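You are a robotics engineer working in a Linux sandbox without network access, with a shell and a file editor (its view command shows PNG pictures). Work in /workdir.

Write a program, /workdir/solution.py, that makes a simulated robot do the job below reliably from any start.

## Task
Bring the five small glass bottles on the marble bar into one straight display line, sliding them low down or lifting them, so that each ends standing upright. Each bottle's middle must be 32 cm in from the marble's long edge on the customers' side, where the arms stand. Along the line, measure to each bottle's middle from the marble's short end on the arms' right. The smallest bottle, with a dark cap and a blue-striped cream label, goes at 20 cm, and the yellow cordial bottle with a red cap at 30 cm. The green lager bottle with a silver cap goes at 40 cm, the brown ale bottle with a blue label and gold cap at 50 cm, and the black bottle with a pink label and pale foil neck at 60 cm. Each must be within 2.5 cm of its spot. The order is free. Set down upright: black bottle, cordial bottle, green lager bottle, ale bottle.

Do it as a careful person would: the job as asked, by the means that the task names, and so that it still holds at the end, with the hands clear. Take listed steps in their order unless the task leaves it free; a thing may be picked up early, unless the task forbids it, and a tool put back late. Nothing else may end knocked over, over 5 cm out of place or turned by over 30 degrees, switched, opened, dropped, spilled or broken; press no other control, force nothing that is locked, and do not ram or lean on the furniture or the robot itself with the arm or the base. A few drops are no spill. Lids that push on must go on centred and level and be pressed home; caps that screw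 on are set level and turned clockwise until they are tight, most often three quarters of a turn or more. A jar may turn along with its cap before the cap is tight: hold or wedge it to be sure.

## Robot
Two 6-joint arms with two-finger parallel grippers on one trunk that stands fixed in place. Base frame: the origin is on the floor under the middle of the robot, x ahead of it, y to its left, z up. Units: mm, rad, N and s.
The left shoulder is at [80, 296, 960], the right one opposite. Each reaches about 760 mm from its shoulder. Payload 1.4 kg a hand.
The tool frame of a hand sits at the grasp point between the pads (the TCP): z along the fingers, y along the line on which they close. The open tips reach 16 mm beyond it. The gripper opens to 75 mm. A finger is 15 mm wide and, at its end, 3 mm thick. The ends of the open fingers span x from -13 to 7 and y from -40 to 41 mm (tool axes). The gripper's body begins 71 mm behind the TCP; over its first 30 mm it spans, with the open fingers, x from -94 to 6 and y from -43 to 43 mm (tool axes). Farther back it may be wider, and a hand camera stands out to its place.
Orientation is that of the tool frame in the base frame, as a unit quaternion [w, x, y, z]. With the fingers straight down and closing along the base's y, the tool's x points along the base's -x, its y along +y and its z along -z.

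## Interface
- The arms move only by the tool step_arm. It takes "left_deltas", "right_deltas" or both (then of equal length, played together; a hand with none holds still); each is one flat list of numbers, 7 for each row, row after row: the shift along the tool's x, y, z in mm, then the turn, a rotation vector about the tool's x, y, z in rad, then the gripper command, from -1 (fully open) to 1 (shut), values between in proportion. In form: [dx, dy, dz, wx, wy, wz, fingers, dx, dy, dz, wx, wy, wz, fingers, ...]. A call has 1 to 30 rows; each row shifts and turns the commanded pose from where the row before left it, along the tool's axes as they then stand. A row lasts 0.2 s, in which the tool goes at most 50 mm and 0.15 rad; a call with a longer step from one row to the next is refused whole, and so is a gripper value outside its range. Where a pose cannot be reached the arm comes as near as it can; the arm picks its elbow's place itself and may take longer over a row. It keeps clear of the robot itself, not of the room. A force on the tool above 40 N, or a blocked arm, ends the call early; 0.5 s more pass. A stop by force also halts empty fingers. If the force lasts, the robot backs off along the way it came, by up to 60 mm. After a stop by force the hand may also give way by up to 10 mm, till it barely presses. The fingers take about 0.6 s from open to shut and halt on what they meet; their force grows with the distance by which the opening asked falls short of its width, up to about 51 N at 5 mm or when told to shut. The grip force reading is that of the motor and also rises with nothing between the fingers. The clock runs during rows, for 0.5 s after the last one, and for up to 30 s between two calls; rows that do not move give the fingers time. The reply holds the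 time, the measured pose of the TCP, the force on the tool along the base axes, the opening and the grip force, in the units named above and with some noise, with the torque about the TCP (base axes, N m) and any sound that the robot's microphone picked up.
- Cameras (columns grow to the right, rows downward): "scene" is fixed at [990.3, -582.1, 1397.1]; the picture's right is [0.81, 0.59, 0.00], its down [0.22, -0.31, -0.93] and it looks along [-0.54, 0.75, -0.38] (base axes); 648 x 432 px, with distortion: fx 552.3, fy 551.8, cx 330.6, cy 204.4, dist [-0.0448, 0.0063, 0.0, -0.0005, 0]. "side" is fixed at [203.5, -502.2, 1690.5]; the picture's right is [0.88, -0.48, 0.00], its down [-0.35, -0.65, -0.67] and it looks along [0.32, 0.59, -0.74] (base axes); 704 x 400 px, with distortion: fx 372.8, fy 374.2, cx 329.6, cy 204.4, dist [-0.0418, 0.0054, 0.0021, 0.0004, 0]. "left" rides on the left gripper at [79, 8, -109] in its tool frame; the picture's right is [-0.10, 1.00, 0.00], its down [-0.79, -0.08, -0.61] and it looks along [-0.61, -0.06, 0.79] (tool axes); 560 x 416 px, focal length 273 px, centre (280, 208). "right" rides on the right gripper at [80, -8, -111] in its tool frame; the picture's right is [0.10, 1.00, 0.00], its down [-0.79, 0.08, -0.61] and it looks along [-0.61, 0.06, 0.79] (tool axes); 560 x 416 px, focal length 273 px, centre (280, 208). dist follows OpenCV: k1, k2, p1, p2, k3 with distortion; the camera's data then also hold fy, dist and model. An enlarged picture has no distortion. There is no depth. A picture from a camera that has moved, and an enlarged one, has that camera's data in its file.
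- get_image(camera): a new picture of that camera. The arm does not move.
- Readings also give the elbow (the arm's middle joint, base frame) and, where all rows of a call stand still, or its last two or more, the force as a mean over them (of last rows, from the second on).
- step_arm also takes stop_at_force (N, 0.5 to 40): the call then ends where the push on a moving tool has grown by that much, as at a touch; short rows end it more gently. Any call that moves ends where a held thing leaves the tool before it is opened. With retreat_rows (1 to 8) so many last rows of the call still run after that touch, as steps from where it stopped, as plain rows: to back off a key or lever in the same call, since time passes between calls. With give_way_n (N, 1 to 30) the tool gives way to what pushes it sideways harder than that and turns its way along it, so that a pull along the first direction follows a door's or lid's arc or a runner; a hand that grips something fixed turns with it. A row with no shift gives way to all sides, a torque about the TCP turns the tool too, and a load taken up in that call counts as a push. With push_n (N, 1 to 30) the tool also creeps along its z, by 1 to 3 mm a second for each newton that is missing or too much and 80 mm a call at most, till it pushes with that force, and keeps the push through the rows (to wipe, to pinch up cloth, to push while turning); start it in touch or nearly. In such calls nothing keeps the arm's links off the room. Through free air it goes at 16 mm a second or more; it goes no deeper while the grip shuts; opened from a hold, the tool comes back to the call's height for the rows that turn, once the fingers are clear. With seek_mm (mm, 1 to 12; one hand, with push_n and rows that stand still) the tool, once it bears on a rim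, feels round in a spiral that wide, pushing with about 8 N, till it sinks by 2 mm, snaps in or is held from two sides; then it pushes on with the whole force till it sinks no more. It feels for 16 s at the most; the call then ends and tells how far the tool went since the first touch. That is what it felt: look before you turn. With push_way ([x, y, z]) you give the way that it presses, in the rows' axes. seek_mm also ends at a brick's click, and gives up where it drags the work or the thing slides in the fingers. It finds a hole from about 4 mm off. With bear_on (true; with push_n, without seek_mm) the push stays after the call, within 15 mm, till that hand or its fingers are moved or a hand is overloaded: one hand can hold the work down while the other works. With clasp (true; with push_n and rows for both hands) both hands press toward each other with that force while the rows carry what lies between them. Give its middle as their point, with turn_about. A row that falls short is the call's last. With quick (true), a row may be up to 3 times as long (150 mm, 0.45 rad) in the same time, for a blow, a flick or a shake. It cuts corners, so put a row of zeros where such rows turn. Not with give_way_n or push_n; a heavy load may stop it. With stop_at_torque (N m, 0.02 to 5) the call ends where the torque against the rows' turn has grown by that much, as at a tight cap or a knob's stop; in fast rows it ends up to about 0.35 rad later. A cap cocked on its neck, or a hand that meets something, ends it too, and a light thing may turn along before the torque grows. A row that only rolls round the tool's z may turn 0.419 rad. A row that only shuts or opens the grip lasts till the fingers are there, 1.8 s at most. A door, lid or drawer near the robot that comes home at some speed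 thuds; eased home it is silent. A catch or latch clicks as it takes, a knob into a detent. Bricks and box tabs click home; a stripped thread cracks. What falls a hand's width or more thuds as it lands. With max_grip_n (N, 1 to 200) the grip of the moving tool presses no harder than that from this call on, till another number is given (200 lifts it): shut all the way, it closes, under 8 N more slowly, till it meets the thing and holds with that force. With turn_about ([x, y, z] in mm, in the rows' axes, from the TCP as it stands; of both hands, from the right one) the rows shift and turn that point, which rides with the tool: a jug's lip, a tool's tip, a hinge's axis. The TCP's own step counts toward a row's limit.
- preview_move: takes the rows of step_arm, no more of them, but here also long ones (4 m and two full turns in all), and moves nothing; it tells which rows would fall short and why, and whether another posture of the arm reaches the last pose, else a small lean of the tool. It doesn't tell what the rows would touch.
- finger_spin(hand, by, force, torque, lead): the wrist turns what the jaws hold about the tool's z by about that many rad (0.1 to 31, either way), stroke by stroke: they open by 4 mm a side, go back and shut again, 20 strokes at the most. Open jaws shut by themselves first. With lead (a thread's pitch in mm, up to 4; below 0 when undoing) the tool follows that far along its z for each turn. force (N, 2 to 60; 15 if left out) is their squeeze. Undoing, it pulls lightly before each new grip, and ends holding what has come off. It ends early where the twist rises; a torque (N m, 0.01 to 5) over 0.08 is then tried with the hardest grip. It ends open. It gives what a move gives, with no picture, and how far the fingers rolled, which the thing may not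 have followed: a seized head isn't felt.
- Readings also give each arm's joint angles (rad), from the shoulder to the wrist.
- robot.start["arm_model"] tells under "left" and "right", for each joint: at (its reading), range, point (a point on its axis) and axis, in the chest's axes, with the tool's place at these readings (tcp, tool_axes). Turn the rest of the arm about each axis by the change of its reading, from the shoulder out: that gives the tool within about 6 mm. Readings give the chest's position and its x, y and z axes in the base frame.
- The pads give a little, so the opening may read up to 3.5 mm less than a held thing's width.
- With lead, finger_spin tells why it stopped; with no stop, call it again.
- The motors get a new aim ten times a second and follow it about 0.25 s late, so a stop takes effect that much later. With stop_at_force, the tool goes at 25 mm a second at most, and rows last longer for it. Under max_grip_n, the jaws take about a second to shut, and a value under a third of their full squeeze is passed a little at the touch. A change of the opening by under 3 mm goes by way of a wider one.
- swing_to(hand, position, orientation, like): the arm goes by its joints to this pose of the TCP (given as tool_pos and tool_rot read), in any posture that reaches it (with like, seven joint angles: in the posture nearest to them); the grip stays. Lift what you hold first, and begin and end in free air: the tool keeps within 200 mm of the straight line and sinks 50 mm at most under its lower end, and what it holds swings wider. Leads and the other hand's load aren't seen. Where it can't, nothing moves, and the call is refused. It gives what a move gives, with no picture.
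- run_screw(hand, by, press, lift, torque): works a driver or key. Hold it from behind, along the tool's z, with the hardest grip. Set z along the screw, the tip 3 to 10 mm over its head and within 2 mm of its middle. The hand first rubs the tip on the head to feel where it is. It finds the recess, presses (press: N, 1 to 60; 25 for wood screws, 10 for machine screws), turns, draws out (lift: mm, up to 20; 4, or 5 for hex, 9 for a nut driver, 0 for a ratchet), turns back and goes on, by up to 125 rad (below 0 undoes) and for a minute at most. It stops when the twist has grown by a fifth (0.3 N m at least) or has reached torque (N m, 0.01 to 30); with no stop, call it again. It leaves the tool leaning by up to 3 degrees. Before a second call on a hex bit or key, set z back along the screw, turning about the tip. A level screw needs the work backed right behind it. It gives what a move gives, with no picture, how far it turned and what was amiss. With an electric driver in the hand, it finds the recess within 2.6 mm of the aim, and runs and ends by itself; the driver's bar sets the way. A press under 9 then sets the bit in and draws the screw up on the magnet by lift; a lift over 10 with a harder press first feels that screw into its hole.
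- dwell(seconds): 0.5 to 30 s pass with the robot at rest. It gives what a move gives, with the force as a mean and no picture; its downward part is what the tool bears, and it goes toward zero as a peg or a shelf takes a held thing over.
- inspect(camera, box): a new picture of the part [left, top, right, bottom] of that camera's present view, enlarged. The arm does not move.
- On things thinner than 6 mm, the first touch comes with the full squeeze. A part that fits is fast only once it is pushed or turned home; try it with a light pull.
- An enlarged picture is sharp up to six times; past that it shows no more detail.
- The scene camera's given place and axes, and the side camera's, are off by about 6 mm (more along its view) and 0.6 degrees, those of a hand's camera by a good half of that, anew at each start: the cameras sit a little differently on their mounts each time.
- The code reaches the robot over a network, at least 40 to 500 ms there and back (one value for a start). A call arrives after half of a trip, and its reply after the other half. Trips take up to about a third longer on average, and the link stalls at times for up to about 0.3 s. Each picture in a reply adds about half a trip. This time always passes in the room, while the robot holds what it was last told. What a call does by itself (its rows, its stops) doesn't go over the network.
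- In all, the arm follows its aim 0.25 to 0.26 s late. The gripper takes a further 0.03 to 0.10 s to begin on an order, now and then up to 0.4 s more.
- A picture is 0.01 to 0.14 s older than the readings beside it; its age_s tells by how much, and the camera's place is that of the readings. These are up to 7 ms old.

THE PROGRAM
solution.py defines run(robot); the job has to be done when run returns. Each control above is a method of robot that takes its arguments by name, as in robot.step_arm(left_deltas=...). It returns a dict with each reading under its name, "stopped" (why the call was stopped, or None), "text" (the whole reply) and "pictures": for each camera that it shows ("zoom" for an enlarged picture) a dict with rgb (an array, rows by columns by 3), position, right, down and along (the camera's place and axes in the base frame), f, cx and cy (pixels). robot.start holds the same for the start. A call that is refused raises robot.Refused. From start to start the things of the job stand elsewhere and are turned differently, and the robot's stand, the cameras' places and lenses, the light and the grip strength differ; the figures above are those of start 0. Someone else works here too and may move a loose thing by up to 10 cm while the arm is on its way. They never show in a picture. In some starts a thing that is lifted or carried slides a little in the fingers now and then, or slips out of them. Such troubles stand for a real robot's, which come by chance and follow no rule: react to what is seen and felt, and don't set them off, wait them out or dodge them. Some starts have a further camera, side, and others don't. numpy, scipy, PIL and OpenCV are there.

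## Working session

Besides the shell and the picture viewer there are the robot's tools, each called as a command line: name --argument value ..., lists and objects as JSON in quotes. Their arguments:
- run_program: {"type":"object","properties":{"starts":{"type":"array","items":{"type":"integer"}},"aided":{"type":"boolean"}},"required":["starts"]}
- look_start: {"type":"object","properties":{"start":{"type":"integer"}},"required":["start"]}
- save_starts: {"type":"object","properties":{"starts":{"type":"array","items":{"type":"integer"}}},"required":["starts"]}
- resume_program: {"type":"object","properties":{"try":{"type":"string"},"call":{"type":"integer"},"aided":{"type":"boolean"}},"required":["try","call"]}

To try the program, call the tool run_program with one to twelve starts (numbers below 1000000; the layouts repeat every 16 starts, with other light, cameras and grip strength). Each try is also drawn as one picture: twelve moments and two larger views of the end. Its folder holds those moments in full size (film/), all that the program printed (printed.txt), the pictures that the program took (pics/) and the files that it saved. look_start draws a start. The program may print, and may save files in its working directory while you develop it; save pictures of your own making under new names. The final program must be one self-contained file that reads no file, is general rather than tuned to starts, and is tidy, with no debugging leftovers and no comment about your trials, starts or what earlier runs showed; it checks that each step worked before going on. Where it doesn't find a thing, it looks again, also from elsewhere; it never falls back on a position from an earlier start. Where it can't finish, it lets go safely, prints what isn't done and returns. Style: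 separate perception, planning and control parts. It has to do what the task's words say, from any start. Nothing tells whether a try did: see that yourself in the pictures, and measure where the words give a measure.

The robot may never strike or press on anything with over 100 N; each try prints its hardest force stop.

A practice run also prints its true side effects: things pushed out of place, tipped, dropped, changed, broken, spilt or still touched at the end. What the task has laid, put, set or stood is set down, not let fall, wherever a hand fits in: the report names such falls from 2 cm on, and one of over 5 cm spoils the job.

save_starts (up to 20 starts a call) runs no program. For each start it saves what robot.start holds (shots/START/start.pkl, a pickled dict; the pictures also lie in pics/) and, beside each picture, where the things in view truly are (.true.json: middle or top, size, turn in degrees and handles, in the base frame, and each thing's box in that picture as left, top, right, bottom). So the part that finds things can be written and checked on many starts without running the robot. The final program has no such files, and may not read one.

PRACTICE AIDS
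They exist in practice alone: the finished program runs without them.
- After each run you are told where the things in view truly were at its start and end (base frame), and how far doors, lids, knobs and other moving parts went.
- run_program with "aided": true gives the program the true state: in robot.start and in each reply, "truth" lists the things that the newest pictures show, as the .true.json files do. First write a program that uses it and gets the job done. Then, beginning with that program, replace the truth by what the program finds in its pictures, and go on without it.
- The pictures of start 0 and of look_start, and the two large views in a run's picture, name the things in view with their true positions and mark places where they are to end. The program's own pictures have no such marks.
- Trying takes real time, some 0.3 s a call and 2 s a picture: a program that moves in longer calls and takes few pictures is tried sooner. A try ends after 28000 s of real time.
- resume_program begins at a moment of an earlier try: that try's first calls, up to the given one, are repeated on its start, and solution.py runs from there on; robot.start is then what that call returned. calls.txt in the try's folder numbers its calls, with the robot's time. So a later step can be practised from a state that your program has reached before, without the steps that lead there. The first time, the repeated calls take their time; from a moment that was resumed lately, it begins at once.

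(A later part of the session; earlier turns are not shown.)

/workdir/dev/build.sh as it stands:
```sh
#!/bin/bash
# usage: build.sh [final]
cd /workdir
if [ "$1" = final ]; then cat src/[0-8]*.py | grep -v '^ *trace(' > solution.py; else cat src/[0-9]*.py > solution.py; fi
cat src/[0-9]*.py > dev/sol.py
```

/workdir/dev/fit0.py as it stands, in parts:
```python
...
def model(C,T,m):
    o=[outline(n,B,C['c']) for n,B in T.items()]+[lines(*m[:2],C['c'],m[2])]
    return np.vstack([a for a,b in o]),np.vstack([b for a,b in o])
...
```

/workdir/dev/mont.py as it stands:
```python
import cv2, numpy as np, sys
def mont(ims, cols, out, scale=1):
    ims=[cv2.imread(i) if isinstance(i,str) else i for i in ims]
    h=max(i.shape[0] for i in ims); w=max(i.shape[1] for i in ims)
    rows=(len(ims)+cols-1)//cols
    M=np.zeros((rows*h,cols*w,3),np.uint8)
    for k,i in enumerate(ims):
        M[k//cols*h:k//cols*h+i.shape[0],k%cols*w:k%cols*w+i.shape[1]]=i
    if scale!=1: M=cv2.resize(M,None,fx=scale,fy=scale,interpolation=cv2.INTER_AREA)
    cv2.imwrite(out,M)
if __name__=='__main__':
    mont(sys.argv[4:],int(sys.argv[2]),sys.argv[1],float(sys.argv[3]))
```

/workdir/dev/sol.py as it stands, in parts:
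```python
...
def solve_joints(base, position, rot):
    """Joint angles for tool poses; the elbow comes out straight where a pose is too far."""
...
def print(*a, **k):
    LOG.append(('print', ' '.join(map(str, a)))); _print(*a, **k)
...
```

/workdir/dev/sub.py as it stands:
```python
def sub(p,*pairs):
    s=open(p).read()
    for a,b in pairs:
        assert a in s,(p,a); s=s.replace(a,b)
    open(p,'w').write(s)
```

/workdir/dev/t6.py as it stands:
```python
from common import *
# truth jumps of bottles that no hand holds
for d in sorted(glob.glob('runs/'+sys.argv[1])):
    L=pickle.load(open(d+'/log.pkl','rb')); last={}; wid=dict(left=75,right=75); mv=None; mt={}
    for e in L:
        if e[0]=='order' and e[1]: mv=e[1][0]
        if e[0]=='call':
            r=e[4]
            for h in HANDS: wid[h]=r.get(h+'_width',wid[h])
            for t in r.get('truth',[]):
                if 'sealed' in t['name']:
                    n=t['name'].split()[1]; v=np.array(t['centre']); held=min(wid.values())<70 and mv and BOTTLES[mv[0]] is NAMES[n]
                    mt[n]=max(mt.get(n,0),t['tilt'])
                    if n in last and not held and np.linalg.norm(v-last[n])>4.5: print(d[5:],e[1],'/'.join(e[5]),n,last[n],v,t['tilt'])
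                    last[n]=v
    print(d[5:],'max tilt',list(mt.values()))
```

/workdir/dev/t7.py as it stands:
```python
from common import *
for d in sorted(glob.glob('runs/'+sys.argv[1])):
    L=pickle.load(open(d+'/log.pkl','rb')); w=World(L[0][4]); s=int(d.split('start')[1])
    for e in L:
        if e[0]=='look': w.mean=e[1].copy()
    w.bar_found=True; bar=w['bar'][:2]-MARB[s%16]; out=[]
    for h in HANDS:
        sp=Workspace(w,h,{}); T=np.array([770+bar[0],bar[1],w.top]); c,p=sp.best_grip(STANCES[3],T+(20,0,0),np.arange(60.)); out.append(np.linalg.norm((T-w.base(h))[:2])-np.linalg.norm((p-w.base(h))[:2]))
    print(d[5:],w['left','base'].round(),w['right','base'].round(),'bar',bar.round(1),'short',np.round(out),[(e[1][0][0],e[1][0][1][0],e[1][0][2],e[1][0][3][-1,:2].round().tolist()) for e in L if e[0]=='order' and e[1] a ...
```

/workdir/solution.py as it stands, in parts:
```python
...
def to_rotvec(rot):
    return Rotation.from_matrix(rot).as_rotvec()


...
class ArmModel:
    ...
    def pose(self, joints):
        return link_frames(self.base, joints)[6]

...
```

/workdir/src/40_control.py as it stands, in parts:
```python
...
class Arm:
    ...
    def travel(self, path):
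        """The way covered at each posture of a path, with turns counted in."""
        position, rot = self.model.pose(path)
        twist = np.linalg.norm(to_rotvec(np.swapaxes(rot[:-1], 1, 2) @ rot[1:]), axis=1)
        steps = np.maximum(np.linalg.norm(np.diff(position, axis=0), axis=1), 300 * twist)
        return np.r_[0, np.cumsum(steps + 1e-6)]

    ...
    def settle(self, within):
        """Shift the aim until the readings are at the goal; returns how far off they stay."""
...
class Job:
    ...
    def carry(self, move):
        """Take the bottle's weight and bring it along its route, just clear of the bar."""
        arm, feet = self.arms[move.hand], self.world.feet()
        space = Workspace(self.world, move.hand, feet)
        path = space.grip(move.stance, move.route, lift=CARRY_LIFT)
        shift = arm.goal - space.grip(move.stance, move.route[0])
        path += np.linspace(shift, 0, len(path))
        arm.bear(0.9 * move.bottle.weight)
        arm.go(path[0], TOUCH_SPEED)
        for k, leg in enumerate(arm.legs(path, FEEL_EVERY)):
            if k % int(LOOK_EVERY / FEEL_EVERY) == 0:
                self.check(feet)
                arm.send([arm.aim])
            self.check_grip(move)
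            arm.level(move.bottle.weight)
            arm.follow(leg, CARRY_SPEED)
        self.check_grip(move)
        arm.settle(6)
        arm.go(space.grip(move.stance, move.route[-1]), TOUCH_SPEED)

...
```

run_program --starts '[5,8,3,7,6,10,11,13,15]' --aided true

```text
start 5: the program ran to its end; ended at 346 s after 326 calls; force stops 0; side effects: none; picture: runs/019_start5/film.png
truly, at the start (base frame, mm): sealed dash bottle middle [514.0, -112.0, 1030.0], turned 166.0 degrees; marble bar serving end top [750.0, 450.0, 945.0], turned -90.0 degrees; sealed cordial bottle middle [695.0, -13.0, 1053.0], turned -94.0 degrees; sealed beer bottle middle [500.0, 11.0, 1059.0], turned 134.0 degrees; sealed ale bottle middle [693.0, 128.0, 1059.0], turned -136.0 degrees; sealed sparkling wine bottle middle [550.0, 279.0, 1070.0], turned -110.0 degrees
truly, at the end (base frame, mm): sealed dash bottle middle [721.0, -247.0, 1030.0], turned 150.0 degrees; marble bar serving end top [750.0, 450.0, 945.0], turned -90.0 degrees; sealed cordial bottle middle [722.0, -146.0, 1053.0], turned -138.0 degrees; sealed beer bottle middle [716.0, -44.0, 1059.0], turned 95.0 degrees; sealed ale bottle middle [724.0, 58.0, 1059.0], turned -152.0 degrees; sealed sparkling wine bottle middle [717.0, 156.0, 1070.0], turned -164.0 degrees
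Setback: the black bottle is not firmly in the left hand.
Done: all bottles stand in line, at most 11 mm off.

start 8: the program ran to its end; ended at 358 s after 343 calls; force stops 0; side effects: none; picture: runs/019_start8/film.png
truly, at the start (base frame, mm): sealed dash bottle middle [342.0, -231.0, 1030.0], turned -13.0 degrees; marble bar serving end top [650.0, 350.0, 945.0], turned -90.0 degrees; sealed cordial bottle middle [482.0, -184.0, 1053.0], turned -58.0 degrees; sealed beer bottle middle [593.0, -77.0, 1059.0], turned -7.0 degrees; sealed ale bottle middle [601.0, 132.0, 1059.0], turned -165.0 degrees; sealed sparkling wine bottle middle [414.0, 162.0, 1070.0], turned 12.0 degrees
truly, at the end (base frame, mm): sealed dash bottle middle [621.0, -348.0, 1030.0], turned -29.0 degrees; marble bar serving end top [650.0, 350.0, 945.0], turned -90.0 degrees; sealed cordial bottle middle [620.0, -245.0, 1053.0], turned -81.0 degrees; sealed beer bottle middle [622.0, -142.0, 1059.0], turned -22.0 degrees; sealed ale bottle middle [623.0, -38.0, 1059.0], turned 149.0 degrees; sealed sparkling wine bottle middle [622.0, 48.0, 1070.0], turned -35.0 degrees
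Done: all bottles stand in line, at most 12 mm off.

start 3: the program ran to its end; ended at 309 s after 305 calls; force stops 0; side effects: none; picture: runs/019_start3/film.png
truly, at the start (base frame, mm): sealed dash bottle middle [655.0, -180.0, 1030.0], turned -84.0 degrees; sealed cordial bottle middle [539.0, -65.0, 1053.0], turned -125.0 degrees; sealed beer bottle middle [513.0, 35.0, 1059.0], turned 10.0 degrees; sealed ale bottle middle [577.0, 211.0, 1059.0], turned -83.0 degrees; sealed sparkling wine bottle middle [657.0, 314.0, 1070.0], turned -163.0 degrees
truly, at the end (base frame, mm): sealed dash bottle middle [720.0, -151.0, 1030.0], turned -81.0 degrees; marble bar serving end top [750.0, 550.0, 945.0], turned -90.0 degrees; sealed cordial bottle middle [717.0, -47.0, 1053.0], turned -148.0 degrees; sealed beer bottle middle [715.0, 44.0, 1059.0], turned 37.0 degrees; sealed ale bottle middle [719.0, 150.0, 1059.0], turned -86.0 degrees; sealed sparkling wine bottle middle [719.0, 256.0, 1070.0], turned -170.0 degrees
Done: all bottles stand in line, at most 8 mm off.

start 7: the program ran to its end; ended at 327 s after 320 calls; force stops 0; side effects: none; picture: runs/019_start7/film.png
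truly, at the start (base frame, mm): sealed dash bottle middle [577.0, -156.0, 1030.0], turned -26.0 degrees; marble bar serving end top [800.0, 500.0, 945.0], turned -90.0 degrees; sealed cordial bottle middle [663.0, 25.0, 1053.0], turned 39.0 degrees; sealed beer bottle middle [505.0, 124.0, 1059.0], turned -13.0 degrees; sealed ale bottle middle [693.0, 231.0, 1059.0], turned -177.0 degrees; sealed sparkling wine bottle middle [544.0, 295.0, 1070.0], turned 130.0 degrees
truly, at the end (base frame, mm): sealed dash bottle middle [770.0, -202.0, 1030.0], turned -34.0 degrees; marble bar serving end top [800.0, 500.0, 945.0], turned -90.0 degrees; sealed cordial bottle middle [768.0, -100.0, 1053.0], turned 16.0 degrees; sealed beer bottle middle [753.0, -3.0, 1059.0], turned -36.0 degrees; sealed ale bottle middle [770.0, 99.0, 1059.0], turned 136.0 degrees; sealed sparkling wine bottle middle [768.0, 201.0, 1070.0], turned 127.0 degrees
Done: all bottles stand in line, at most 15 mm off.

start 6: the program ran to its end; ended at 399 s after 391 calls; force stops 0; side effects: none; picture: runs/019_start6/film.png
truly, at the start (base frame, mm): sealed dash bottle middle [590.0, -242.0, 1030.0], turned -90.0 degrees; marble bar serving end top [750.0, 550.0, 945.0], turned -90.0 degrees; sealed cordial bottle middle [608.0, -166.0, 1053.0], turned 85.0 degrees; sealed beer bottle middle [479.0, -25.0, 1059.0], turned -91.0 degrees; sealed ale bottle middle [642.0, 14.0, 1059.0], turned -83.0 degrees; sealed sparkling wine bottle middle [587.0, 176.0, 1070.0], turned 142.0 degrees
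truly, at the end (base frame, mm): sealed dash bottle middle [721.0, -149.0, 1030.0], turned -81.0 degrees; marble bar serving end top [750.0, 550.0, 945.0], turned -90.0 degrees; sealed cordial bottle middle [722.0, -50.0, 1053.0], turned 161.0 degrees; sealed beer bottle middle [717.0, 45.0, 1059.0], turned -48.0 degrees; sealed ale bottle middle [720.0, 141.0, 1059.0], turned -36.0 degrees; sealed sparkling wine bottle middle [715.0, 242.0, 1070.0], turned 154.0 degrees
Setback: the cordial bottle is not firmly in the left hand.
Setback: the small bottle is not firmly in the right hand.
Done: all bottles stand in line, at most 9 mm off.

start 10: the program ran to its end; ended at 314 s after 330 calls; force stops 0; side effects: none; picture: runs/019_start10/film.png
truly, at the start (base frame, mm): sealed dash bottle middle [686.0, -97.0, 1030.0], turned 72.0 degrees; marble bar serving end top [750.0, 500.0, 945.0], turned -90.0 degrees; sealed cordial bottle middle [549.0, -53.0, 1053.0], turned 17.0 degrees; sealed beer bottle middle [662.0, 129.0, 1059.0], turned 9.0 degrees; sealed ale bottle middle [448.0, 157.0, 1059.0], turned 81.0 degrees; sealed sparkling wine bottle middle [570.0, 353.0, 1070.0], turned -52.0 degrees
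truly, at the end (base frame, mm): sealed dash bottle middle [721.0, -198.0, 1030.0], turned 32.0 degrees; marble bar serving end top [750.0, 500.0, 945.0], turned -90.0 degrees; sealed cordial bottle middle [718.0, -101.0, 1053.0], turned -11.0 degrees; sealed beer bottle middle [717.0, 5.0, 1059.0], turned -21.0 degrees; sealed ale bottle middle [720.0, 95.0, 1059.0], turned 92.0 degrees; sealed sparkling wine bottle middle [719.0, 205.0, 1070.0], turned -70.0 degrees
Done: all bottles stand in line, at most 9 mm off.

start 11: the program ran to its end; ended at 387 s after 333 calls; force stops 0; side effects: none; picture: runs/019_start11/film.png
truly, at the start (base frame, mm): sealed dash bottle middle [589.0, -224.0, 1030.0], turned 100.0 degrees; marble bar serving end top [750.0, 450.0, 945.0], turned -90.0 degrees; sealed cordial bottle middle [494.0, -191.0, 1053.0], turned -8.0 degrees; sealed beer bottle middle [465.0, -23.0, 1059.0], turned 68.0 degrees; sealed ale bottle middle [587.0, 50.0, 1059.0], turned -172.0 degrees; sealed sparkling wine bottle middle [615.0, 215.0, 1070.0], turned -92.0 degrees
truly, at the end (base frame, mm): sealed dash bottle middle [721.0, -248.0, 1030.0], turned 45.0 degrees; marble bar serving end top [750.0, 450.0, 945.0], turned -90.0 degrees; sealed cordial bottle middle [719.0, -149.0, 1053.0], turned -16.0 degrees; sealed beer bottle middle [720.0, -46.0, 1059.0], turned 45.0 degrees; sealed ale bottle middle [721.0, 48.0, 1059.0], turned -132.0 degrees; sealed sparkling wine bottle middle [720.0, 153.0, 1070.0], turned -104.0 degrees
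Done: all bottles stand in line, at most 4 mm off.

start 13: the program ran to its end; ended at 284 s after 297 calls; force stops 0; side effects: none; picture: runs/019_start13/film.png
truly, at the start (base frame, mm): sealed dash bottle middle [441.0, -350.0, 1030.0], turned -150.0 degrees; marble bar serving end top [650.0, 350.0, 945.0], turned -90.0 degrees; sealed cordial bottle middle [542.0, -191.0, 1053.0], turned -121.0 degrees; sealed beer bottle middle [592.0, -74.0, 1059.0], turned -20.0 degrees; sealed ale bottle middle [585.0, 19.0, 1059.0], turned 118.0 degrees; sealed sparkling wine bottle middle [629.0, 152.0, 1070.0], turned -18.0 degrees
truly, at the end (base frame, mm): sealed dash bottle middle [621.0, -352.0, 1030.0], turned -138.0 degrees; marble bar serving end top [650.0, 350.0, 945.0], turned -90.0 degrees; sealed cordial bottle middle [621.0, -249.0, 1053.0], turned -141.0 degrees; sealed beer bottle middle [623.0, -150.0, 1059.0], turned -81.0 degrees; sealed ale bottle middle [621.0, -52.0, 1059.0], turned 94.0 degrees; sealed sparkling wine bottle middle [623.0, 51.0, 1070.0], turned -53.0 degrees
Done: all bottles stand in line, at most 5 mm off.

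start 15: the program ran to its end; ended at 291 s after 301 calls; force stops 0; side effects: none; picture: runs/019_start15/film.png
truly, at the start (base frame, mm): sealed dash bottle middle [569.0, -119.0, 1030.0], turned -79.0 degrees; marble bar serving end top [750.0, 550.0, 945.0], turned -90.0 degrees; sealed cordial bottle middle [462.0, 3.0, 1053.0], turned 17.0 degrees; sealed beer bottle middle [623.0, 99.0, 1059.0], turned 80.0 degrees; sealed ale bottle middle [626.0, 278.0, 1059.0], turned 3.0 degrees; sealed sparkling wine bottle middle [547.0, 383.0, 1070.0], turned 61.0 degrees
truly, at the end (base frame, mm): sealed dash bottle middle [721.0, -147.0, 1030.0], turned -87.0 degrees; marble bar serving end top [750.0, 550.0, 945.0], turned -90.0 degrees; sealed cordial bottle middle [718.0, -43.0, 1053.0], turned -18.0 degrees; sealed beer bottle middle [723.0, 53.0, 1059.0], turned 81.0 degrees; sealed ale bottle middle [722.0, 158.0, 1059.0], turned -28.0 degrees; sealed sparkling wine bottle middle [718.0, 254.0, 1070.0], turned -2.0 degrees
Setback: the black bottle is not firmly in the left hand.
Done: all bottles stand in line, at most 8 mm off.
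```

```bash
cd /workdir; python dev/t6.py '019_*'; for s in 5 6 15; do echo == $s; python dev/lg.py 019_start$s 0 2000 | grep -B3 -A7 'Setback' | cut -c1-140; done; python dev/t7.py '019_start7'; python dev/lg.py 019_start7 0 2000 | grep -B9 -A3 'lean.* \[75' | cut -c1-140
```

```text
019_start10 max tilt [3, 2, 1, 2, 1]
019_start11 max tilt [2, 2, 2, 2, 1]
019_start13 max tilt [3, 2, 3, 2, 2]
019_start15 53 let_go/set_fingers/send beer [ 719.   55. 1060.] [ 723.   53. 1059.] 0
019_start15 max tilt [3, 2, 2, 2, 2]
019_start3 max tilt [3, 2, 1, 2, 2]
019_start5 130 let_go/set_fingers/send cordial [ 717. -146. 1053.] [ 722. -146. 1053.] 0
019_start5 max tilt [2, 2, 2, 2, 2]
019_start6 120 let_go/set_fingers/send ale [ 714.  141. 1060.] [ 720.  141. 1059.] 0
019_start6 max tilt [2, 2, 2, 3, 1]
019_start7 max tilt [2, 2, 2, 2, 2]
019_start8 260 let_go/set_fingers/send ale [ 616.  -39. 1060.] [ 623.  -38. 1059.] 0
019_start8 325 let_go/set_fingers/send sparkling [ 621.   54. 1071.] [ 622.   48. 1070.] 0
019_start8 max tilt [4, 2, 1, 3, 3]
== 5
251 263 l carry n4 [ 701  159 1066] e [ 1.1  3.6 -6.3] [0.2 1.1 0.8] aim [ 0 -7 47] -8.6 F [-16   0  -9] w 59.3 52  
      T 252 sparkling (717.0, 160.0, 1071.0, 2)
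252 264 l carry n4 [ 715  149 1065] e [ 0.4  5.1 26.2] [-0.1 -3.6  1.2] aim [-1 -9 15] -3.9 F [-15   1  -4] w 59.3 52  
    Setback: the black bottle is not firmly in the left hand.
      T 253 sparkling (716.0, 160.0, 1071.0, 2)
253 267 l let_go/go_slack n9 [ 715  149 1065] e [ 1.8  6.3 -3.7] [-0.   1.   1.5] aim [-1 -1 30] -4.6 F [9 0 0] w 59.3 52  
    lean -1.5 [714.83 161.61 946.41]
      T 258 sparkling (717.0, 156.0, 1070.0, 0)
258 271 l let_go/set_fingers n4 [ 716  154 1092] e [ 3.   1.4 -8.9] [-0.1  0.9  0.2] aim [-3 -1  9] -0.9 F [8 0 1] w 75.0 0  
259 274 l let_go n10 [ 678  218 1081] e [ 1.9 -0.2  1.7] [-0.1 -0.4  0.5] aim [-4  2  3] -0.1 F [11  0  3] w 75.0 0  
264 278 l withdraw/transit n8 [ 560  223 1212] e [ 0.6  1.  -2.7] [-0.1  0.2 -0.1] aim [-4 -2  5] -0.1 F [10  2  7] w 75.0 0  
== 6
244 251 l carry n4 [ 701  -57 1080] e [ 0.7 -6.5 -8.8] [-0.8  1.  -0.7] aim [-2  6 48] -7.4 F [-18   0  -5] w 54.8 53  
      T 245 cordial (709.0, -59.0, 1053.0, 2)
245 252 l carry n4 [ 708  -50 1080] e [ 0.6 -9.6 18.7] [-0.8 -3.3 -1.7] aim [-1  9  4] -1.2 F [ 2 -1  0] w 54.8 52  
    Setback: the cordial bottle is not firmly in the left hand.
      T 246 cordial (707.0, -56.0, 1053.0, 1)
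246 255 l let_go/go_slack n9 [ 708  -50 1080] e [  2.1 -11.2  -7.5] [-0.7  0.6 -1.4] aim [-1  2 26] -3.9 F [-7  1 -2] w 54.8 52  
    lean 0.0 [703.32 -59.21 945.77]
      T 251 cordial (708.0, -57.0, 1053.0, 0)
251 258 l let_go/set_fingers n4 [ 703  -58 1099] e [  1.9  -1.8 -19. ] [0.1 2.2 0.3] aim [-2  2 19] -2.2 F [ 1  0 -2] w 74.8 0  
252 261 l let_go n10 [ 629  -57 1078] e [ 0.9 -0.5  1.5] [-0.1 -0.1 -0. ] aim [-3 -1  5] -0.4 F [9 1 2] w 74.8 0  
257 265 l withdraw/transit n8 [ 532   53 1174] e [ 0.  -1.5 -0.7] [ 0.1 -0.1 -0. ] aim [-3  3  3] 0.1 F [-2  0 -4] w 74.8 0  
--
283 291 r carry n1 [ 582 -243 1073] e [ 0.1 -0.5 -7.3] [-0.1  0.6  0. ] aim [ 2  0 44] -6.3 F [ 1  1 -6] w 46.4 53  
      T 284 dash (602.0, -235.0, 1030.0, 1)
284 293 r carry n4 [ 601 -230 1073] e [ 2.8 -1.7 32.5] [-0.  -5.4 -0.1] aim [3 4 1] -0.5 F [-5 -1  0] w 30.6 53  
    Setback: the small bottle is not firmly in the right hand.
285 295 r let_go/go_slack n9 [ 601 -230 1073] e [ 2.6 -2.9 32.7] [-0.1 -5.4 -0.3] aim [0 1 0] -0.0 F [-1  1  1] w 30.6 53  
    lean 1.5 [ 595.12 -232.72  946.68]
      T 290 dash (602.0, -236.0, 1030.0, 0)
290 299 r let_go/set_fingers n4 [ 604 -231 1105] e [-0.3 -0.6  0.2] [ 0.  -0.   0.2] aim [0 1 0] 0.0 F [-2  0  1] w 75.0 0  
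291 302 r let_go n10 [ 530 -241 1105] e [ 0.7 -0.9  0.8] [-0.2 -0.2 -0.1] aim [-3  0  0] 0.2 F [5 1 1] w 75.0 0  
296 304 l withdraw/go n1 [ 222  226 1181] e [-2.2 -2.5 -0.2] [ 0.2 -0.2 -0.3] aim [ 0  3 -1] 0.3 F [ 0 -3  2] w 74.8 0  
297 306 r take/transit n4 [ 520 -244 1065] e [-0.4 -0.7  1.1] [ 0.1 -0.1  0.1] aim [ 0  2 -1] -0.0 F [1 0 2] w 75.0 0  
== 15
285 272 l carry n4 [ 704  257 1063] e [-0.2  2.8 -5.6] [0.1 1.  0.9] aim [ 1 -8 50] -9.0 F [-11   0  -8] w 59.7 56  
      T 286 sparkling (717.0, 258.0, 1071.0, 2)
286 274 l carry n4 [ 717  247 1062] e [ 0.8  3.  16.6] [ 0.1 -2.6  0.8] aim [-3 -8 28] -5.5 F [-15   0  -7] w 59.7 56  
    Setback: the black bottle is not firmly in the left hand.
287 276 l let_go/go_slack n9 [ 717  247 1062] e [ 1.7  5.2 -5.2] [-0.   1.2  1.2] aim [-1 -2 22] -3.8 F [-5 -1 -3] w 59.7 56  
    lean -1.5 [723.24 255.47 947.07]
      T 292 sparkling (718.0, 254.0, 1070.0, 0)
292 279 l let_go/set_fingers n4 [ 718  250 1078] e [  2.6   2.2 -14.2] [-0.1  1.9  0.5] aim [-3 -2 14] -1.9 F [9 0 1] w 74.5 0  
293 282 l let_go n10 [ 675  313 1062] e [ 0.8 -0.6 -3.7] [-0.1  0.6  0.5] aim [-3  2  9] -1.1 F [ 3 -1  0] w 74.5 0  
298 286 l retire/withdraw/transit n8 [ 550  304 1164] e [-1.4 -0.5 -6.1] [-0.2  0.6  0.1] aim [-2 -1  8] -0.5 F [-1  0 -3] w 74.5 0  
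299 288 l retire/withdraw/transit n9 [ 395  225 1245] e [-0.1  1.8  4.8] [-0.3 -1.1  0. ] aim [-3 -2 -1] 0.7 F [4 1 7] w 74.5 0  
019_start7 [ 4.  4. -1.] [-4.  3.  3.] bar [ 2.4 -4.1] short [8. 8.] [(2, 'r', 2, [760.0, -11.0])]
167 174 r carry n4 [ 716    9 1065] e [ -1.1   1.6 -10.3] [0.4 1.8 0.6] aim [ 1 -4 65] -10.0 F [-19   0  -7] w 58.8 55  
      T 168 beer (728.0, 9.0, 1059.0, 1)
168 176 r carry n4 [ 735   -1 1065] e [-1.   3.7 -9.3] [0.4 1.8 0.9] aim [ 0 -6 64] -9.9 F [ 4  1 -4] w 58.8 55  
      T 169 beer (753.0, -2.0, 1060.0, 2)
169 178 r carry n4 [ 757  -13 1065] e [-0.4  3.3 -8.5] [0.3 1.1 0.4] aim [ 0 -6 46] -7.2 F [-7  1 -2] w 58.8 55  
      T 170 beer (752.0, -4.0, 1060.0, 2)
170 180 r carry/go n5 [ 758  -15 1058] e [-0.7  4.3 -3.4] [0.2 1.2 0.5] aim [-3 -7 57] -8.2 F [-8  1 -4] w 58.8 55  
      T 171 beer (751.0, -5.0, 1059.0, 1)
171 182 r let_go/go_slack n9 [ 758  -15 1058] e [-1.4  5.9 -5.6] [0.2 1.5 0.7] aim [ 1 -2  2] -0.4 F [-10   0  -1] w 58.8 55  
    lean -1.5 [758.93  -6.53 944.28]
      T 176 beer (753.0, -3.0, 1059.0, 0)
176 186 r let_go/set_fingers n4 [ 756  -11 1054] e [-0.6  1.8 -0.1] [-0.1  0.4 -0. ] aim [ 1 -2  0] -0.4 F [-4  1  0] w 74.8 0  
177 188 r let_go n10 [ 684  -33 1055] e [ 1.2  0.3 -3.7] [-0.   0.7  0.2] aim [-3  1 11] -1.3 F [9 0 0] w 74.8 0  
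```

View /workdir/runs/019_start7/film.png

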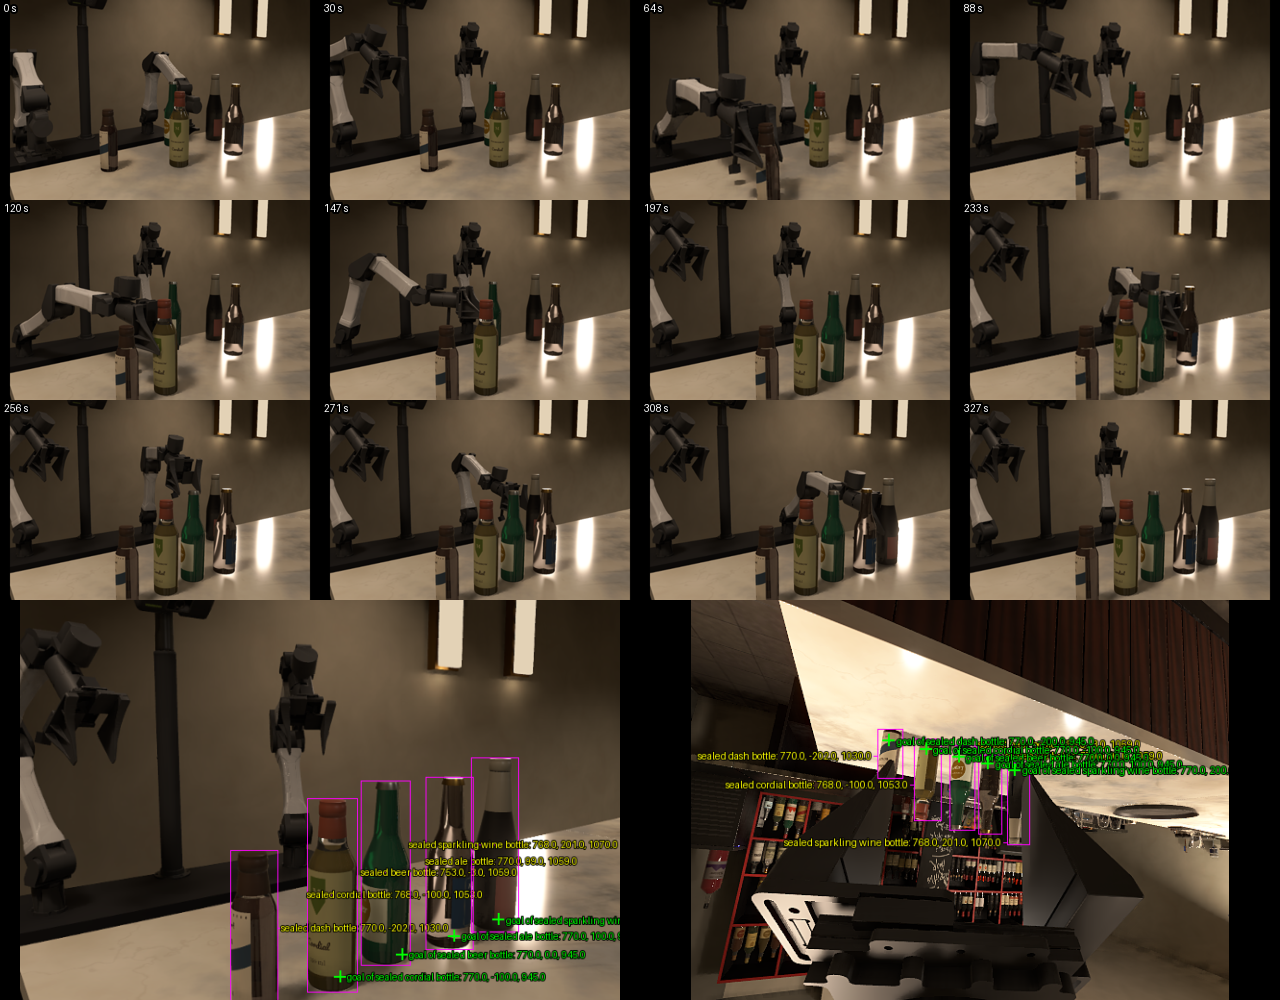

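```bash
cd /workdir && cat > /tmp/q.py <<'E'
import sys; sys.path.insert(0,'dev')
from common import *
np.set_printoptions(precision=3)
for d,h,lo,hi in (('019_start5','left',249,253),('019_start15','left',284,287),('019_start6','left',243,246),('018_start14','right',83,86)):
    L=pickle.load(open(f'runs/{d}/log.pkl','rb')); base=np.array([60,300. if h=='left' else -300,960])
    for e in L:
        if e[0]=='call': c=e
        if e[0]=='arm' and lo<=c[1]<=hi:
            r=c[4]; print(d,c[1],r['t'],r[h+'_tool_pos'],r[h+'_joint angles'],'aim',solve_joints(base,*e[3])[1:4],'load %.1f'%e[8])
E
python /tmp/q.py
```

```text
019_start5 249 259.7 [675.7, 182.2, 1060.2] [0.016, 0.649, 0.0, 1.267, -0.136, 0.829, -0.129] aim [ 0.627  1.221 -0.209] load 8.0
019_start5 250 261.2 [687.9, 173.0, 1059.8] [0.019, 0.745, 0.0, 1.1, -0.047, 0.763, -0.157] aim [ 0.725  1.053 -0.126] load 8.0
019_start5 251 262.6 [702.1, 163.1, 1059.7] [0.023, 0.878, 0.0, 0.862, 0.075, 0.693, -0.183] aim [ 0.846  0.835 -0.013] load 8.0
019_start5 252 264.1 [715.7, 153.7, 1091.6] [0.024, 1.066, 0.0, 0.431, 0.251, 0.623, -0.209] aim [1.092 0.361 0.238] load 8.0
019_start5 253 266.6 [717.2, 154.9, 1061.7] [0.024, 1.103, 0.0, 0.428, 0.297, 0.63, -0.208] aim [1.062 0.44  0.247] load 8.0
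019_start15 284 270.8 [690.8, 270.2, 1057.4] [-0.148, 0.738, 0.0, 1.105, -0.012, 0.698, -0.18] aim [ 0.712  1.057 -0.089] load 8.0
019_start15 285 272.2 [703.4, 260.2, 1057.0] [-0.14, 0.859, 0.0, 0.89, 0.105, 0.628, -0.209] aim [0.835 0.832 0.039] load 8.0
019_start15 286 273.5 [717.6, 250.4, 1078.5] [-0.131, 1.047, 0.0, 0.478, 0.305, 0.559, -0.26] aim [1.05  0.415 0.275] load 8.0
019_start15 287 275.9 [718.2, 252.6, 1056.7] [-0.134, 1.077, 0.0, 0.473, 0.339, 0.56, -0.25] aim [1.047 0.478 0.303] load 8.0
019_start6 243 249.4 [690.1, -69.6, 1071.9] [0.614, 1.035, 0.0, 0.705, -0.187, 1.969, 0.065] aim [ 1.024  0.66  -0.262] load 6.2
019_start6 244 250.8 [697.5, -62.9, 1071.5] [0.618, 1.1, 0.0, 0.592, -0.143, 2.044, 0.066] aim [ 1.087  0.541 -0.211] load 6.2
019_start6 245 252.2 [702.8, -57.7, 1098.6] [0.623, 1.201, 0.0, 0.347, -0.077, 2.119, 0.07] aim [ 1.257  0.24  -0.051] load 6.2
019_start6 246 254.6 [703.0, -59.9, 1072.4] [0.627, 1.223, 0.0, 0.349, -0.035, 2.124, 0.066] aim [ 1.199  0.352 -0.08 ] load 6.2
018_start14 83 130.5 [718.2, 31.0, 1081.1] [0.471, 1.002, 0.0, 0.766, -0.251, 1.595, -0.007] aim [ 0.995  0.722 -0.316] load 3.5
018_start14 84 132.4 [735.7, 12.7, 1084.2] [0.44, 1.07, 0.0, 0.63, -0.183, 1.595, -0.007] aim [ 1.061  0.595 -0.256] load 3.5
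018_start14 85 134.2 [752.5, 0.7, 1093.9] [0.415, 1.227, 0.0, 0.314, -0.063, 1.597, 0.0] aim [ 1.181  0.361 -0.138] load 3.5
018_start14 86 136.8 [753.0, 2.1, 1079.7] [0.417, 1.241, 0.0, 0.312, -0.04, 1.597, 0.002] aim [ 1.228  0.313 -0.06 ] load 3.5
```

```bash
cd /workdir && python - <<'E'
import sys; sys.path.insert(0,'dev')
from sub import sub
sub('src/40_control.py',('''        """The way covered at each posture of a path, with turns counted in."""
        position, rot = self.model.pose(path)
        twist = np.linalg.norm(to_rotvec(np.swapaxes(rot[:-1], 1, 2) @ rot[1:]), axis=1)
        steps = np.maximum(np.linalg.norm(np.diff(position, axis=0), axis=1), 300 * twist)
''','''        """The way covered at each posture of a path, with turns of hand and joints counted in."""
        position, rot = self.model.pose(path)
        twist = np.linalg.norm(to_rotvec(np.swapaxes(rot[:-1], 1, 2) @ rot[1:]), axis=1)
        steps = np.max([np.linalg.norm(np.diff(position, axis=0), axis=1), 300 * twist,
                        180 * np.abs(np.diff(path, axis=0)).max(1)], 0)
'''),("arm.settle(6)","arm.settle(4.5)"))
E
dev/build.sh; python -c "import ast;ast.parse(open('/workdir/solution.py').read())"
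```

```text
(no output)
```

run_program --starts '[100,101,102,103,104,105,110,112,113,114,37,42]' --aided true

```text
start 100: the program ran to its end; ended at 421 s after 348 calls; force stops 0; side effects: none; picture: runs/020_start100/film.png
truly, at the start (base frame, mm): sealed dash bottle middle [640.0, -181.0, 1030.0], turned -90.0 degrees; marble bar serving end top [800.0, 700.0, 945.0], turned -90.0 degrees; sealed cordial bottle middle [597.0, -58.0, 1053.0], turned -167.0 degrees; sealed beer bottle middle [683.0, -4.0, 1059.0], turned -168.0 degrees; sealed ale bottle middle [540.0, 59.0, 1059.0], turned 9.0 degrees; sealed sparkling wine bottle middle [531.0, 226.0, 1070.0], turned -114.0 degrees
truly, at the end (base frame, mm): sealed dash bottle middle [763.0, -3.0, 1030.0], turned -78.0 degrees; marble bar serving end top [800.0, 700.0, 945.0], turned -90.0 degrees; sealed cordial bottle middle [769.0, 99.0, 1053.0], turned -179.0 degrees; sealed beer bottle middle [767.0, 196.0, 1059.0], turned -141.0 degrees; sealed ale bottle middle [771.0, 294.0, 1059.0], turned 40.0 degrees; sealed sparkling wine bottle middle [767.0, 392.0, 1070.0], turned -95.0 degrees
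Done: all bottles stand in line, at most 7 mm off.

start 101: the program ran to its end; ended at 332 s after 338 calls; force stops 0; side effects: none; picture: runs/020_start101/film.png
truly, at the start (base frame, mm): sealed dash bottle middle [514.0, -112.0, 1030.0], turned 166.0 degrees; marble bar serving end top [750.0, 450.0, 945.0], turned -90.0 degrees; sealed cordial bottle middle [695.0, -13.0, 1053.0], turned -94.0 degrees; sealed beer bottle middle [500.0, 11.0, 1059.0], turned 134.0 degrees; sealed ale bottle middle [693.0, 128.0, 1059.0], turned -136.0 degrees; sealed sparkling wine bottle middle [550.0, 279.0, 1070.0], turned -110.0 degrees
truly, at the end (base frame, mm): sealed dash bottle middle [719.0, -246.0, 1030.0], turned 150.0 degrees; marble bar serving end top [750.0, 450.0, 945.0], turned -90.0 degrees; sealed cordial bottle middle [720.0, -143.0, 1053.0], turned -137.0 degrees; sealed beer bottle middle [713.0, -41.0, 1059.0], turned 96.0 degrees; sealed ale bottle middle [725.0, 54.0, 1059.0], turned -155.0 degrees; sealed sparkling wine bottle middle [721.0, 152.0, 1070.0], turned -161.0 degrees
Done: all bottles stand in line, at most 11 mm off.

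start 102: the program ran to its end; ended at 434 s after 329 calls; force stops 0; side effects: none; picture: runs/020_start102/film.png
truly, at the start (base frame, mm): sealed dash bottle middle [590.0, -242.0, 1030.0], turned -90.0 degrees; marble bar serving end top [750.0, 550.0, 945.0], turned -90.0 degrees; sealed cordial bottle middle [608.0, -166.0, 1053.0], turned 85.0 degrees; sealed beer bottle middle [479.0, -25.0, 1059.0], turned -91.0 degrees; sealed ale bottle middle [642.0, 14.0, 1059.0], turned -83.0 degrees; sealed sparkling wine bottle middle [587.0, 176.0, 1070.0], turned 142.0 degrees
truly, at the end (base frame, mm): sealed dash bottle middle [722.0, -153.0, 1030.0], turned -82.0 degrees; marble bar serving end top [750.0, 550.0, 945.0], turned -90.0 degrees; sealed cordial bottle middle [715.0, -51.0, 1053.0], turned 157.0 degrees; sealed beer bottle middle [717.0, 44.0, 1059.0], turned -48.0 degrees; sealed ale bottle middle [723.0, 144.0, 1059.0], turned -36.0 degrees; sealed sparkling wine bottle middle [718.0, 242.0, 1070.0], turned 153.0 degrees
Done: all bottles stand in line, at most 8 mm off.

start 103: the program ran to its end; ended at 393 s after 381 calls; force stops 0; side effects: none; picture: runs/020_start103/film.png
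truly, at the start (base frame, mm): sealed dash bottle middle [577.0, -156.0, 1030.0], turned -26.0 degrees; marble bar serving end top [800.0, 500.0, 945.0], turned -90.0 degrees; sealed cordial bottle middle [663.0, 25.0, 1053.0], turned 39.0 degrees; sealed beer bottle middle [505.0, 124.0, 1059.0], turned -13.0 degrees; sealed ale bottle middle [693.0, 231.0, 1059.0], turned -177.0 degrees; sealed sparkling wine bottle middle [544.0, 295.0, 1070.0], turned 130.0 degrees
truly, at the end (base frame, mm): sealed dash bottle middle [772.0, -200.0, 1030.0], turned -34.0 degrees; marble bar serving end top [800.0, 500.0, 945.0], turned -90.0 degrees; sealed cordial bottle middle [768.0, -97.0, 1053.0], turned 17.0 degrees; sealed beer bottle middle [756.0, 2.0, 1059.0], turned -16.0 degrees; sealed ale bottle middle [772.0, 103.0, 1059.0], turned 143.0 degrees; sealed sparkling wine bottle middle [769.0, 201.0, 1070.0], turned 127.0 degrees
Setback: the ale bottle is not firmly in the left hand.
Done: all bottles stand in line, at most 13 mm off.

start 104: the program ran to its end; ended at 273 s after 269 calls; force stops 0; side effects: bottle cordial broken; spilled 197 ml or g; something was spilt; picture: runs/020_start104/film.png
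truly, at the start (base frame, mm): sealed dash bottle middle [342.0, -231.0, 1030.0], turned -13.0 degrees; marble bar serving end top [650.0, 350.0, 945.0], turned -90.0 degrees; sealed cordial bottle middle [482.0, -184.0, 1053.0], turned -58.0 degrees; sealed beer bottle middle [593.0, -77.0, 1059.0], turned -7.0 degrees; sealed ale bottle middle [601.0, 132.0, 1059.0], turned -165.0 degrees; sealed sparkling wine bottle middle [414.0, 162.0, 1070.0], turned 12.0 degrees
truly, at the end (base frame, mm): sealed dash bottle middle [618.0, -350.0, 1030.0], turned -29.0 degrees; marble bar serving end top [650.0, 350.0, 945.0], turned -90.0 degrees; sealed cordial bottle middle [7050.0, -175450.0, -59893.0], turned -58.0 degrees; sealed beer bottle middle [593.0, -77.0, 1059.0], turned -7.0 degrees; sealed ale bottle middle [601.0, 132.0, 1059.0], turned -165.0 degrees; sealed sparkling wine bottle middle [414.0, 162.0, 1070.0], turned 12.0 degrees
Setback: stopped in row 3 (right hand): the held thing left the tool; the commanded pose is now the measured one.
Setback: the cordial bottle is not firmly in the right hand.
Setback: the cordial bottle is not firmly in the right hand.
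Setback: the cordial bottle is not firmly in the right hand.
Setback: the cordial bottle is not firmly in the right hand.
Setback: the cordial bottle is not firmly in the right hand.
Setback: the cordial bottle is not firmly in the right hand.
Setback: the cordial bottle is not firmly in the right hand.
Not done: the cordial bottle is 152 mm off its spot.
Not done: the lager bottle is 77 mm off its spot.
Not done: the ale bottle is 182 mm off its spot.
Not done: the black bottle is 233 mm off its spot.

start 105: the program ran to its end; ended at 360 s after 355 calls; force stops 0; side effects: none; picture: runs/020_start105/film.png
truly, at the start (base frame, mm): sealed dash bottle middle [490.0, -221.0, 1030.0], turned -90.0 degrees; marble bar serving end top [650.0, 650.0, 945.0], turned -90.0 degrees; sealed cordial bottle middle [545.0, -95.0, 1053.0], turned -70.0 degrees; sealed beer bottle middle [491.0, 18.0, 1059.0], turned 31.0 degrees; sealed ale bottle middle [381.0, 175.0, 1059.0], turned 72.0 degrees; sealed sparkling wine bottle middle [473.0, 208.0, 1070.0], turned -91.0 degrees
truly, at the end (base frame, mm): sealed dash bottle middle [618.0, -47.0, 1030.0], turned -50.0 degrees; marble bar serving end top [650.0, 650.0, 945.0], turned -90.0 degrees; sealed cordial bottle middle [622.0, 48.0, 1053.0], turned -19.0 degrees; sealed beer bottle middle [620.0, 150.0, 1059.0], turned 43.0 degrees; sealed ale bottle middle [621.0, 249.0, 1059.0], turned 36.0 degrees; sealed sparkling wine bottle middle [620.0, 355.0, 1070.0], turned -81.0 degrees
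Done: all bottles stand in line, at most 5 mm off.

start 110: the program ran to its end; ended at 394 s after 360 calls; force stops 0; side effects: none; picture: runs/020_start110/film.png
truly, at the start (base frame, mm): sealed dash bottle middle [589.0, 186.0, 1030.0], turned -161.0 degrees; marble bar serving end top [800.0, 700.0, 945.0], turned -90.0 degrees; sealed cordial bottle middle [539.0, 372.0, 1053.0], turned -35.0 degrees; sealed beer bottle middle [727.0, 423.0, 1059.0], turned 22.0 degrees; sealed ale bottle middle [509.0, 497.0, 1059.0], turned 141.0 degrees; sealed sparkling wine bottle middle [665.0, 556.0, 1070.0], turned 50.0 degrees
truly, at the end (base frame, mm): sealed dash bottle middle [762.0, 4.0, 1030.0], turned -180.0 degrees; marble bar serving end top [800.0, 700.0, 945.0], turned -90.0 degrees; sealed cordial bottle middle [768.0, 103.0, 1053.0], turned -59.0 degrees; sealed beer bottle middle [765.0, 196.0, 1059.0], turned 10.0 degrees; sealed ale bottle middle [767.0, 298.0, 1059.0], turned 125.0 degrees; sealed sparkling wine bottle middle [762.0, 401.0, 1070.0], turned 23.0 degrees
Done: all bottles stand in line, at most 8 mm off.

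start 112: the program ran to its end; ended at 461 s after 375 calls; force stops 0; side effects: none; picture: runs/020_start112/film.png
truly, at the start (base frame, mm): sealed dash bottle middle [647.0, -110.0, 1030.0], turned -129.0 degrees; marble bar serving end top [750.0, 450.0, 945.0], turned -90.0 degrees; sealed cordial bottle middle [514.0, -51.0, 1053.0], turned 83.0 degrees; sealed beer bottle middle [529.0, 35.0, 1059.0], turned -111.0 degrees; sealed ale bottle middle [482.0, 230.0, 1059.0], turned 119.0 degrees; sealed sparkling wine bottle middle [708.0, 269.0, 1070.0], turned -21.0 degrees
truly, at the end (base frame, mm): sealed dash bottle middle [722.0, -248.0, 1030.0], turned -160.0 degrees; marble bar serving end top [750.0, 450.0, 945.0], turned -90.0 degrees; sealed cordial bottle middle [722.0, -144.0, 1053.0], turned 15.0 degrees; sealed beer bottle middle [723.0, -51.0, 1059.0], turned -146.0 degrees; sealed ale bottle middle [720.0, 52.0, 1059.0], turned 83.0 degrees; sealed sparkling wine bottle middle [722.0, 153.0, 1070.0], turned -28.0 degrees
Setback: the small bottle is not firmly in the right hand.
Done: all bottles stand in line, at most 6 mm off.

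start 113: the program ran to its end; ended at 371 s after 336 calls; force stops 0; side effects: none; picture: runs/020_start113/film.png
truly, at the start (base frame, mm): sealed dash bottle middle [597.0, -168.0, 1030.0], turned 132.0 degrees; marble bar serving end top [750.0, 550.0, 945.0], turned -90.0 degrees; sealed cordial bottle middle [449.0, -55.0, 1053.0], turned 96.0 degrees; sealed beer bottle middle [571.0, 106.0, 1059.0], turned 85.0 degrees; sealed ale bottle middle [487.0, 133.0, 1059.0], turned 2.0 degrees; sealed sparkling wine bottle middle [547.0, 228.0, 1070.0], turned 145.0 degrees
truly, at the end (base frame, mm): sealed dash bottle middle [720.0, -147.0, 1030.0], turned 128.0 degrees; marble bar serving end top [750.0, 550.0, 945.0], turned -90.0 degrees; sealed cordial bottle middle [718.0, -50.0, 1053.0], turned 61.0 degrees; sealed beer bottle middle [717.0, 46.0, 1059.0], turned 21.0 degrees; sealed ale bottle middle [720.0, 150.0, 1059.0], turned 25.0 degrees; sealed sparkling wine bottle middle [720.0, 248.0, 1070.0], turned 173.0 degrees
Done: all bottles stand in line, at most 4 mm off.

start 114: the program ran to its end; ended at 459 s after 436 calls; force stops 0; side effects: none; picture: runs/020_start114/film.png
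truly, at the start (base frame, mm): sealed dash bottle middle [567.0, -202.0, 1030.0], turned 106.0 degrees; marble bar serving end top [750.0, 550.0, 945.0], turned -90.0 degrees; sealed cordial bottle middle [602.0, -121.0, 1053.0], turned -162.0 degrees; sealed beer bottle middle [635.0, 19.0, 1059.0], turned 103.0 degrees; sealed ale bottle middle [445.0, 102.0, 1059.0], turned 68.0 degrees; sealed sparkling wine bottle middle [527.0, 236.0, 1070.0], turned 59.0 degrees
truly, at the end (base frame, mm): sealed dash bottle middle [721.0, -153.0, 1030.0], turned 108.0 degrees; marble bar serving end top [750.0, 550.0, 945.0], turned -90.0 degrees; sealed cordial bottle middle [720.0, -48.0, 1053.0], turned -118.0 degrees; sealed beer bottle middle [713.0, 46.0, 1059.0], turned 131.0 degrees; sealed ale bottle middle [718.0, 148.0, 1059.0], turned 100.0 degrees; sealed sparkling wine bottle middle [717.0, 246.0, 1070.0], turned 66.0 degrees
Setback: the black bottle is not firmly in the left hand.
Setback: the black bottle is not firmly in the left hand.
Setback: the small bottle is not firmly in the right hand.
Done: all bottles stand in line, at most 6 mm off.

start 37: the program ran to its end; ended at 379 s after 335 calls; force stops 0; side effects: none; picture: runs/020_start37/film.png
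truly, at the start (base frame, mm): sealed dash bottle middle [514.0, -112.0, 1030.0], turned 166.0 degrees; marble bar serving end top [750.0, 450.0, 945.0], turned -90.0 degrees; sealed cordial bottle middle [695.0, -13.0, 1053.0], turned -94.0 degrees; sealed beer bottle middle [500.0, 11.0, 1059.0], turned 134.0 degrees; sealed ale bottle middle [693.0, 128.0, 1059.0], turned -136.0 degrees; sealed sparkling wine bottle middle [550.0, 279.0, 1070.0], turned -110.0 degrees
truly, at the end (base frame, mm): sealed dash bottle middle [721.0, -245.0, 1030.0], turned 147.0 degrees; marble bar serving end top [750.0, 450.0, 945.0], turned -90.0 degrees; sealed cordial bottle middle [725.0, -145.0, 1053.0], turned -137.0 degrees; sealed beer bottle middle [717.0, -44.0, 1059.0], turned 96.0 degrees; sealed ale bottle middle [726.0, 53.0, 1059.0], turned -156.0 degrees; sealed sparkling wine bottle middle [722.0, 153.0, 1070.0], turned -161.0 degrees
Done: all bottles stand in line, at most 8 mm off.

start 42: the program ran to its end; ended at 414 s after 411 calls; force stops 0; side effects: none; picture: runs/020_start42/film.png
truly, at the start (base frame, mm): sealed dash bottle middle [686.0, -97.0, 1030.0], turned 72.0 degrees; marble bar serving end top [750.0, 500.0, 945.0], turned -90.0 degrees; sealed cordial bottle middle [549.0, -53.0, 1053.0], turned 17.0 degrees; sealed beer bottle middle [662.0, 129.0, 1059.0], turned 9.0 degrees; sealed ale bottle middle [448.0, 157.0, 1059.0], turned 81.0 degrees; sealed sparkling wine bottle middle [570.0, 353.0, 1070.0], turned -52.0 degrees
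truly, at the end (base frame, mm): sealed dash bottle middle [722.0, -198.0, 1030.0], turned 38.0 degrees; marble bar serving end top [750.0, 500.0, 945.0], turned -90.0 degrees; sealed cordial bottle middle [718.0, -98.0, 1053.0], turned -14.0 degrees; sealed beer bottle middle [719.0, -4.0, 1059.0], turned -26.0 degrees; sealed ale bottle middle [721.0, 96.0, 1059.0], turned 100.0 degrees; sealed sparkling wine bottle middle [721.0, 205.0, 1070.0], turned -75.0 degrees
Setback: the small bottle is not firmly in the right hand.
Setback: the small bottle is not firmly in the right hand.
Done: all bottles stand in line, at most 6 mm off.
```

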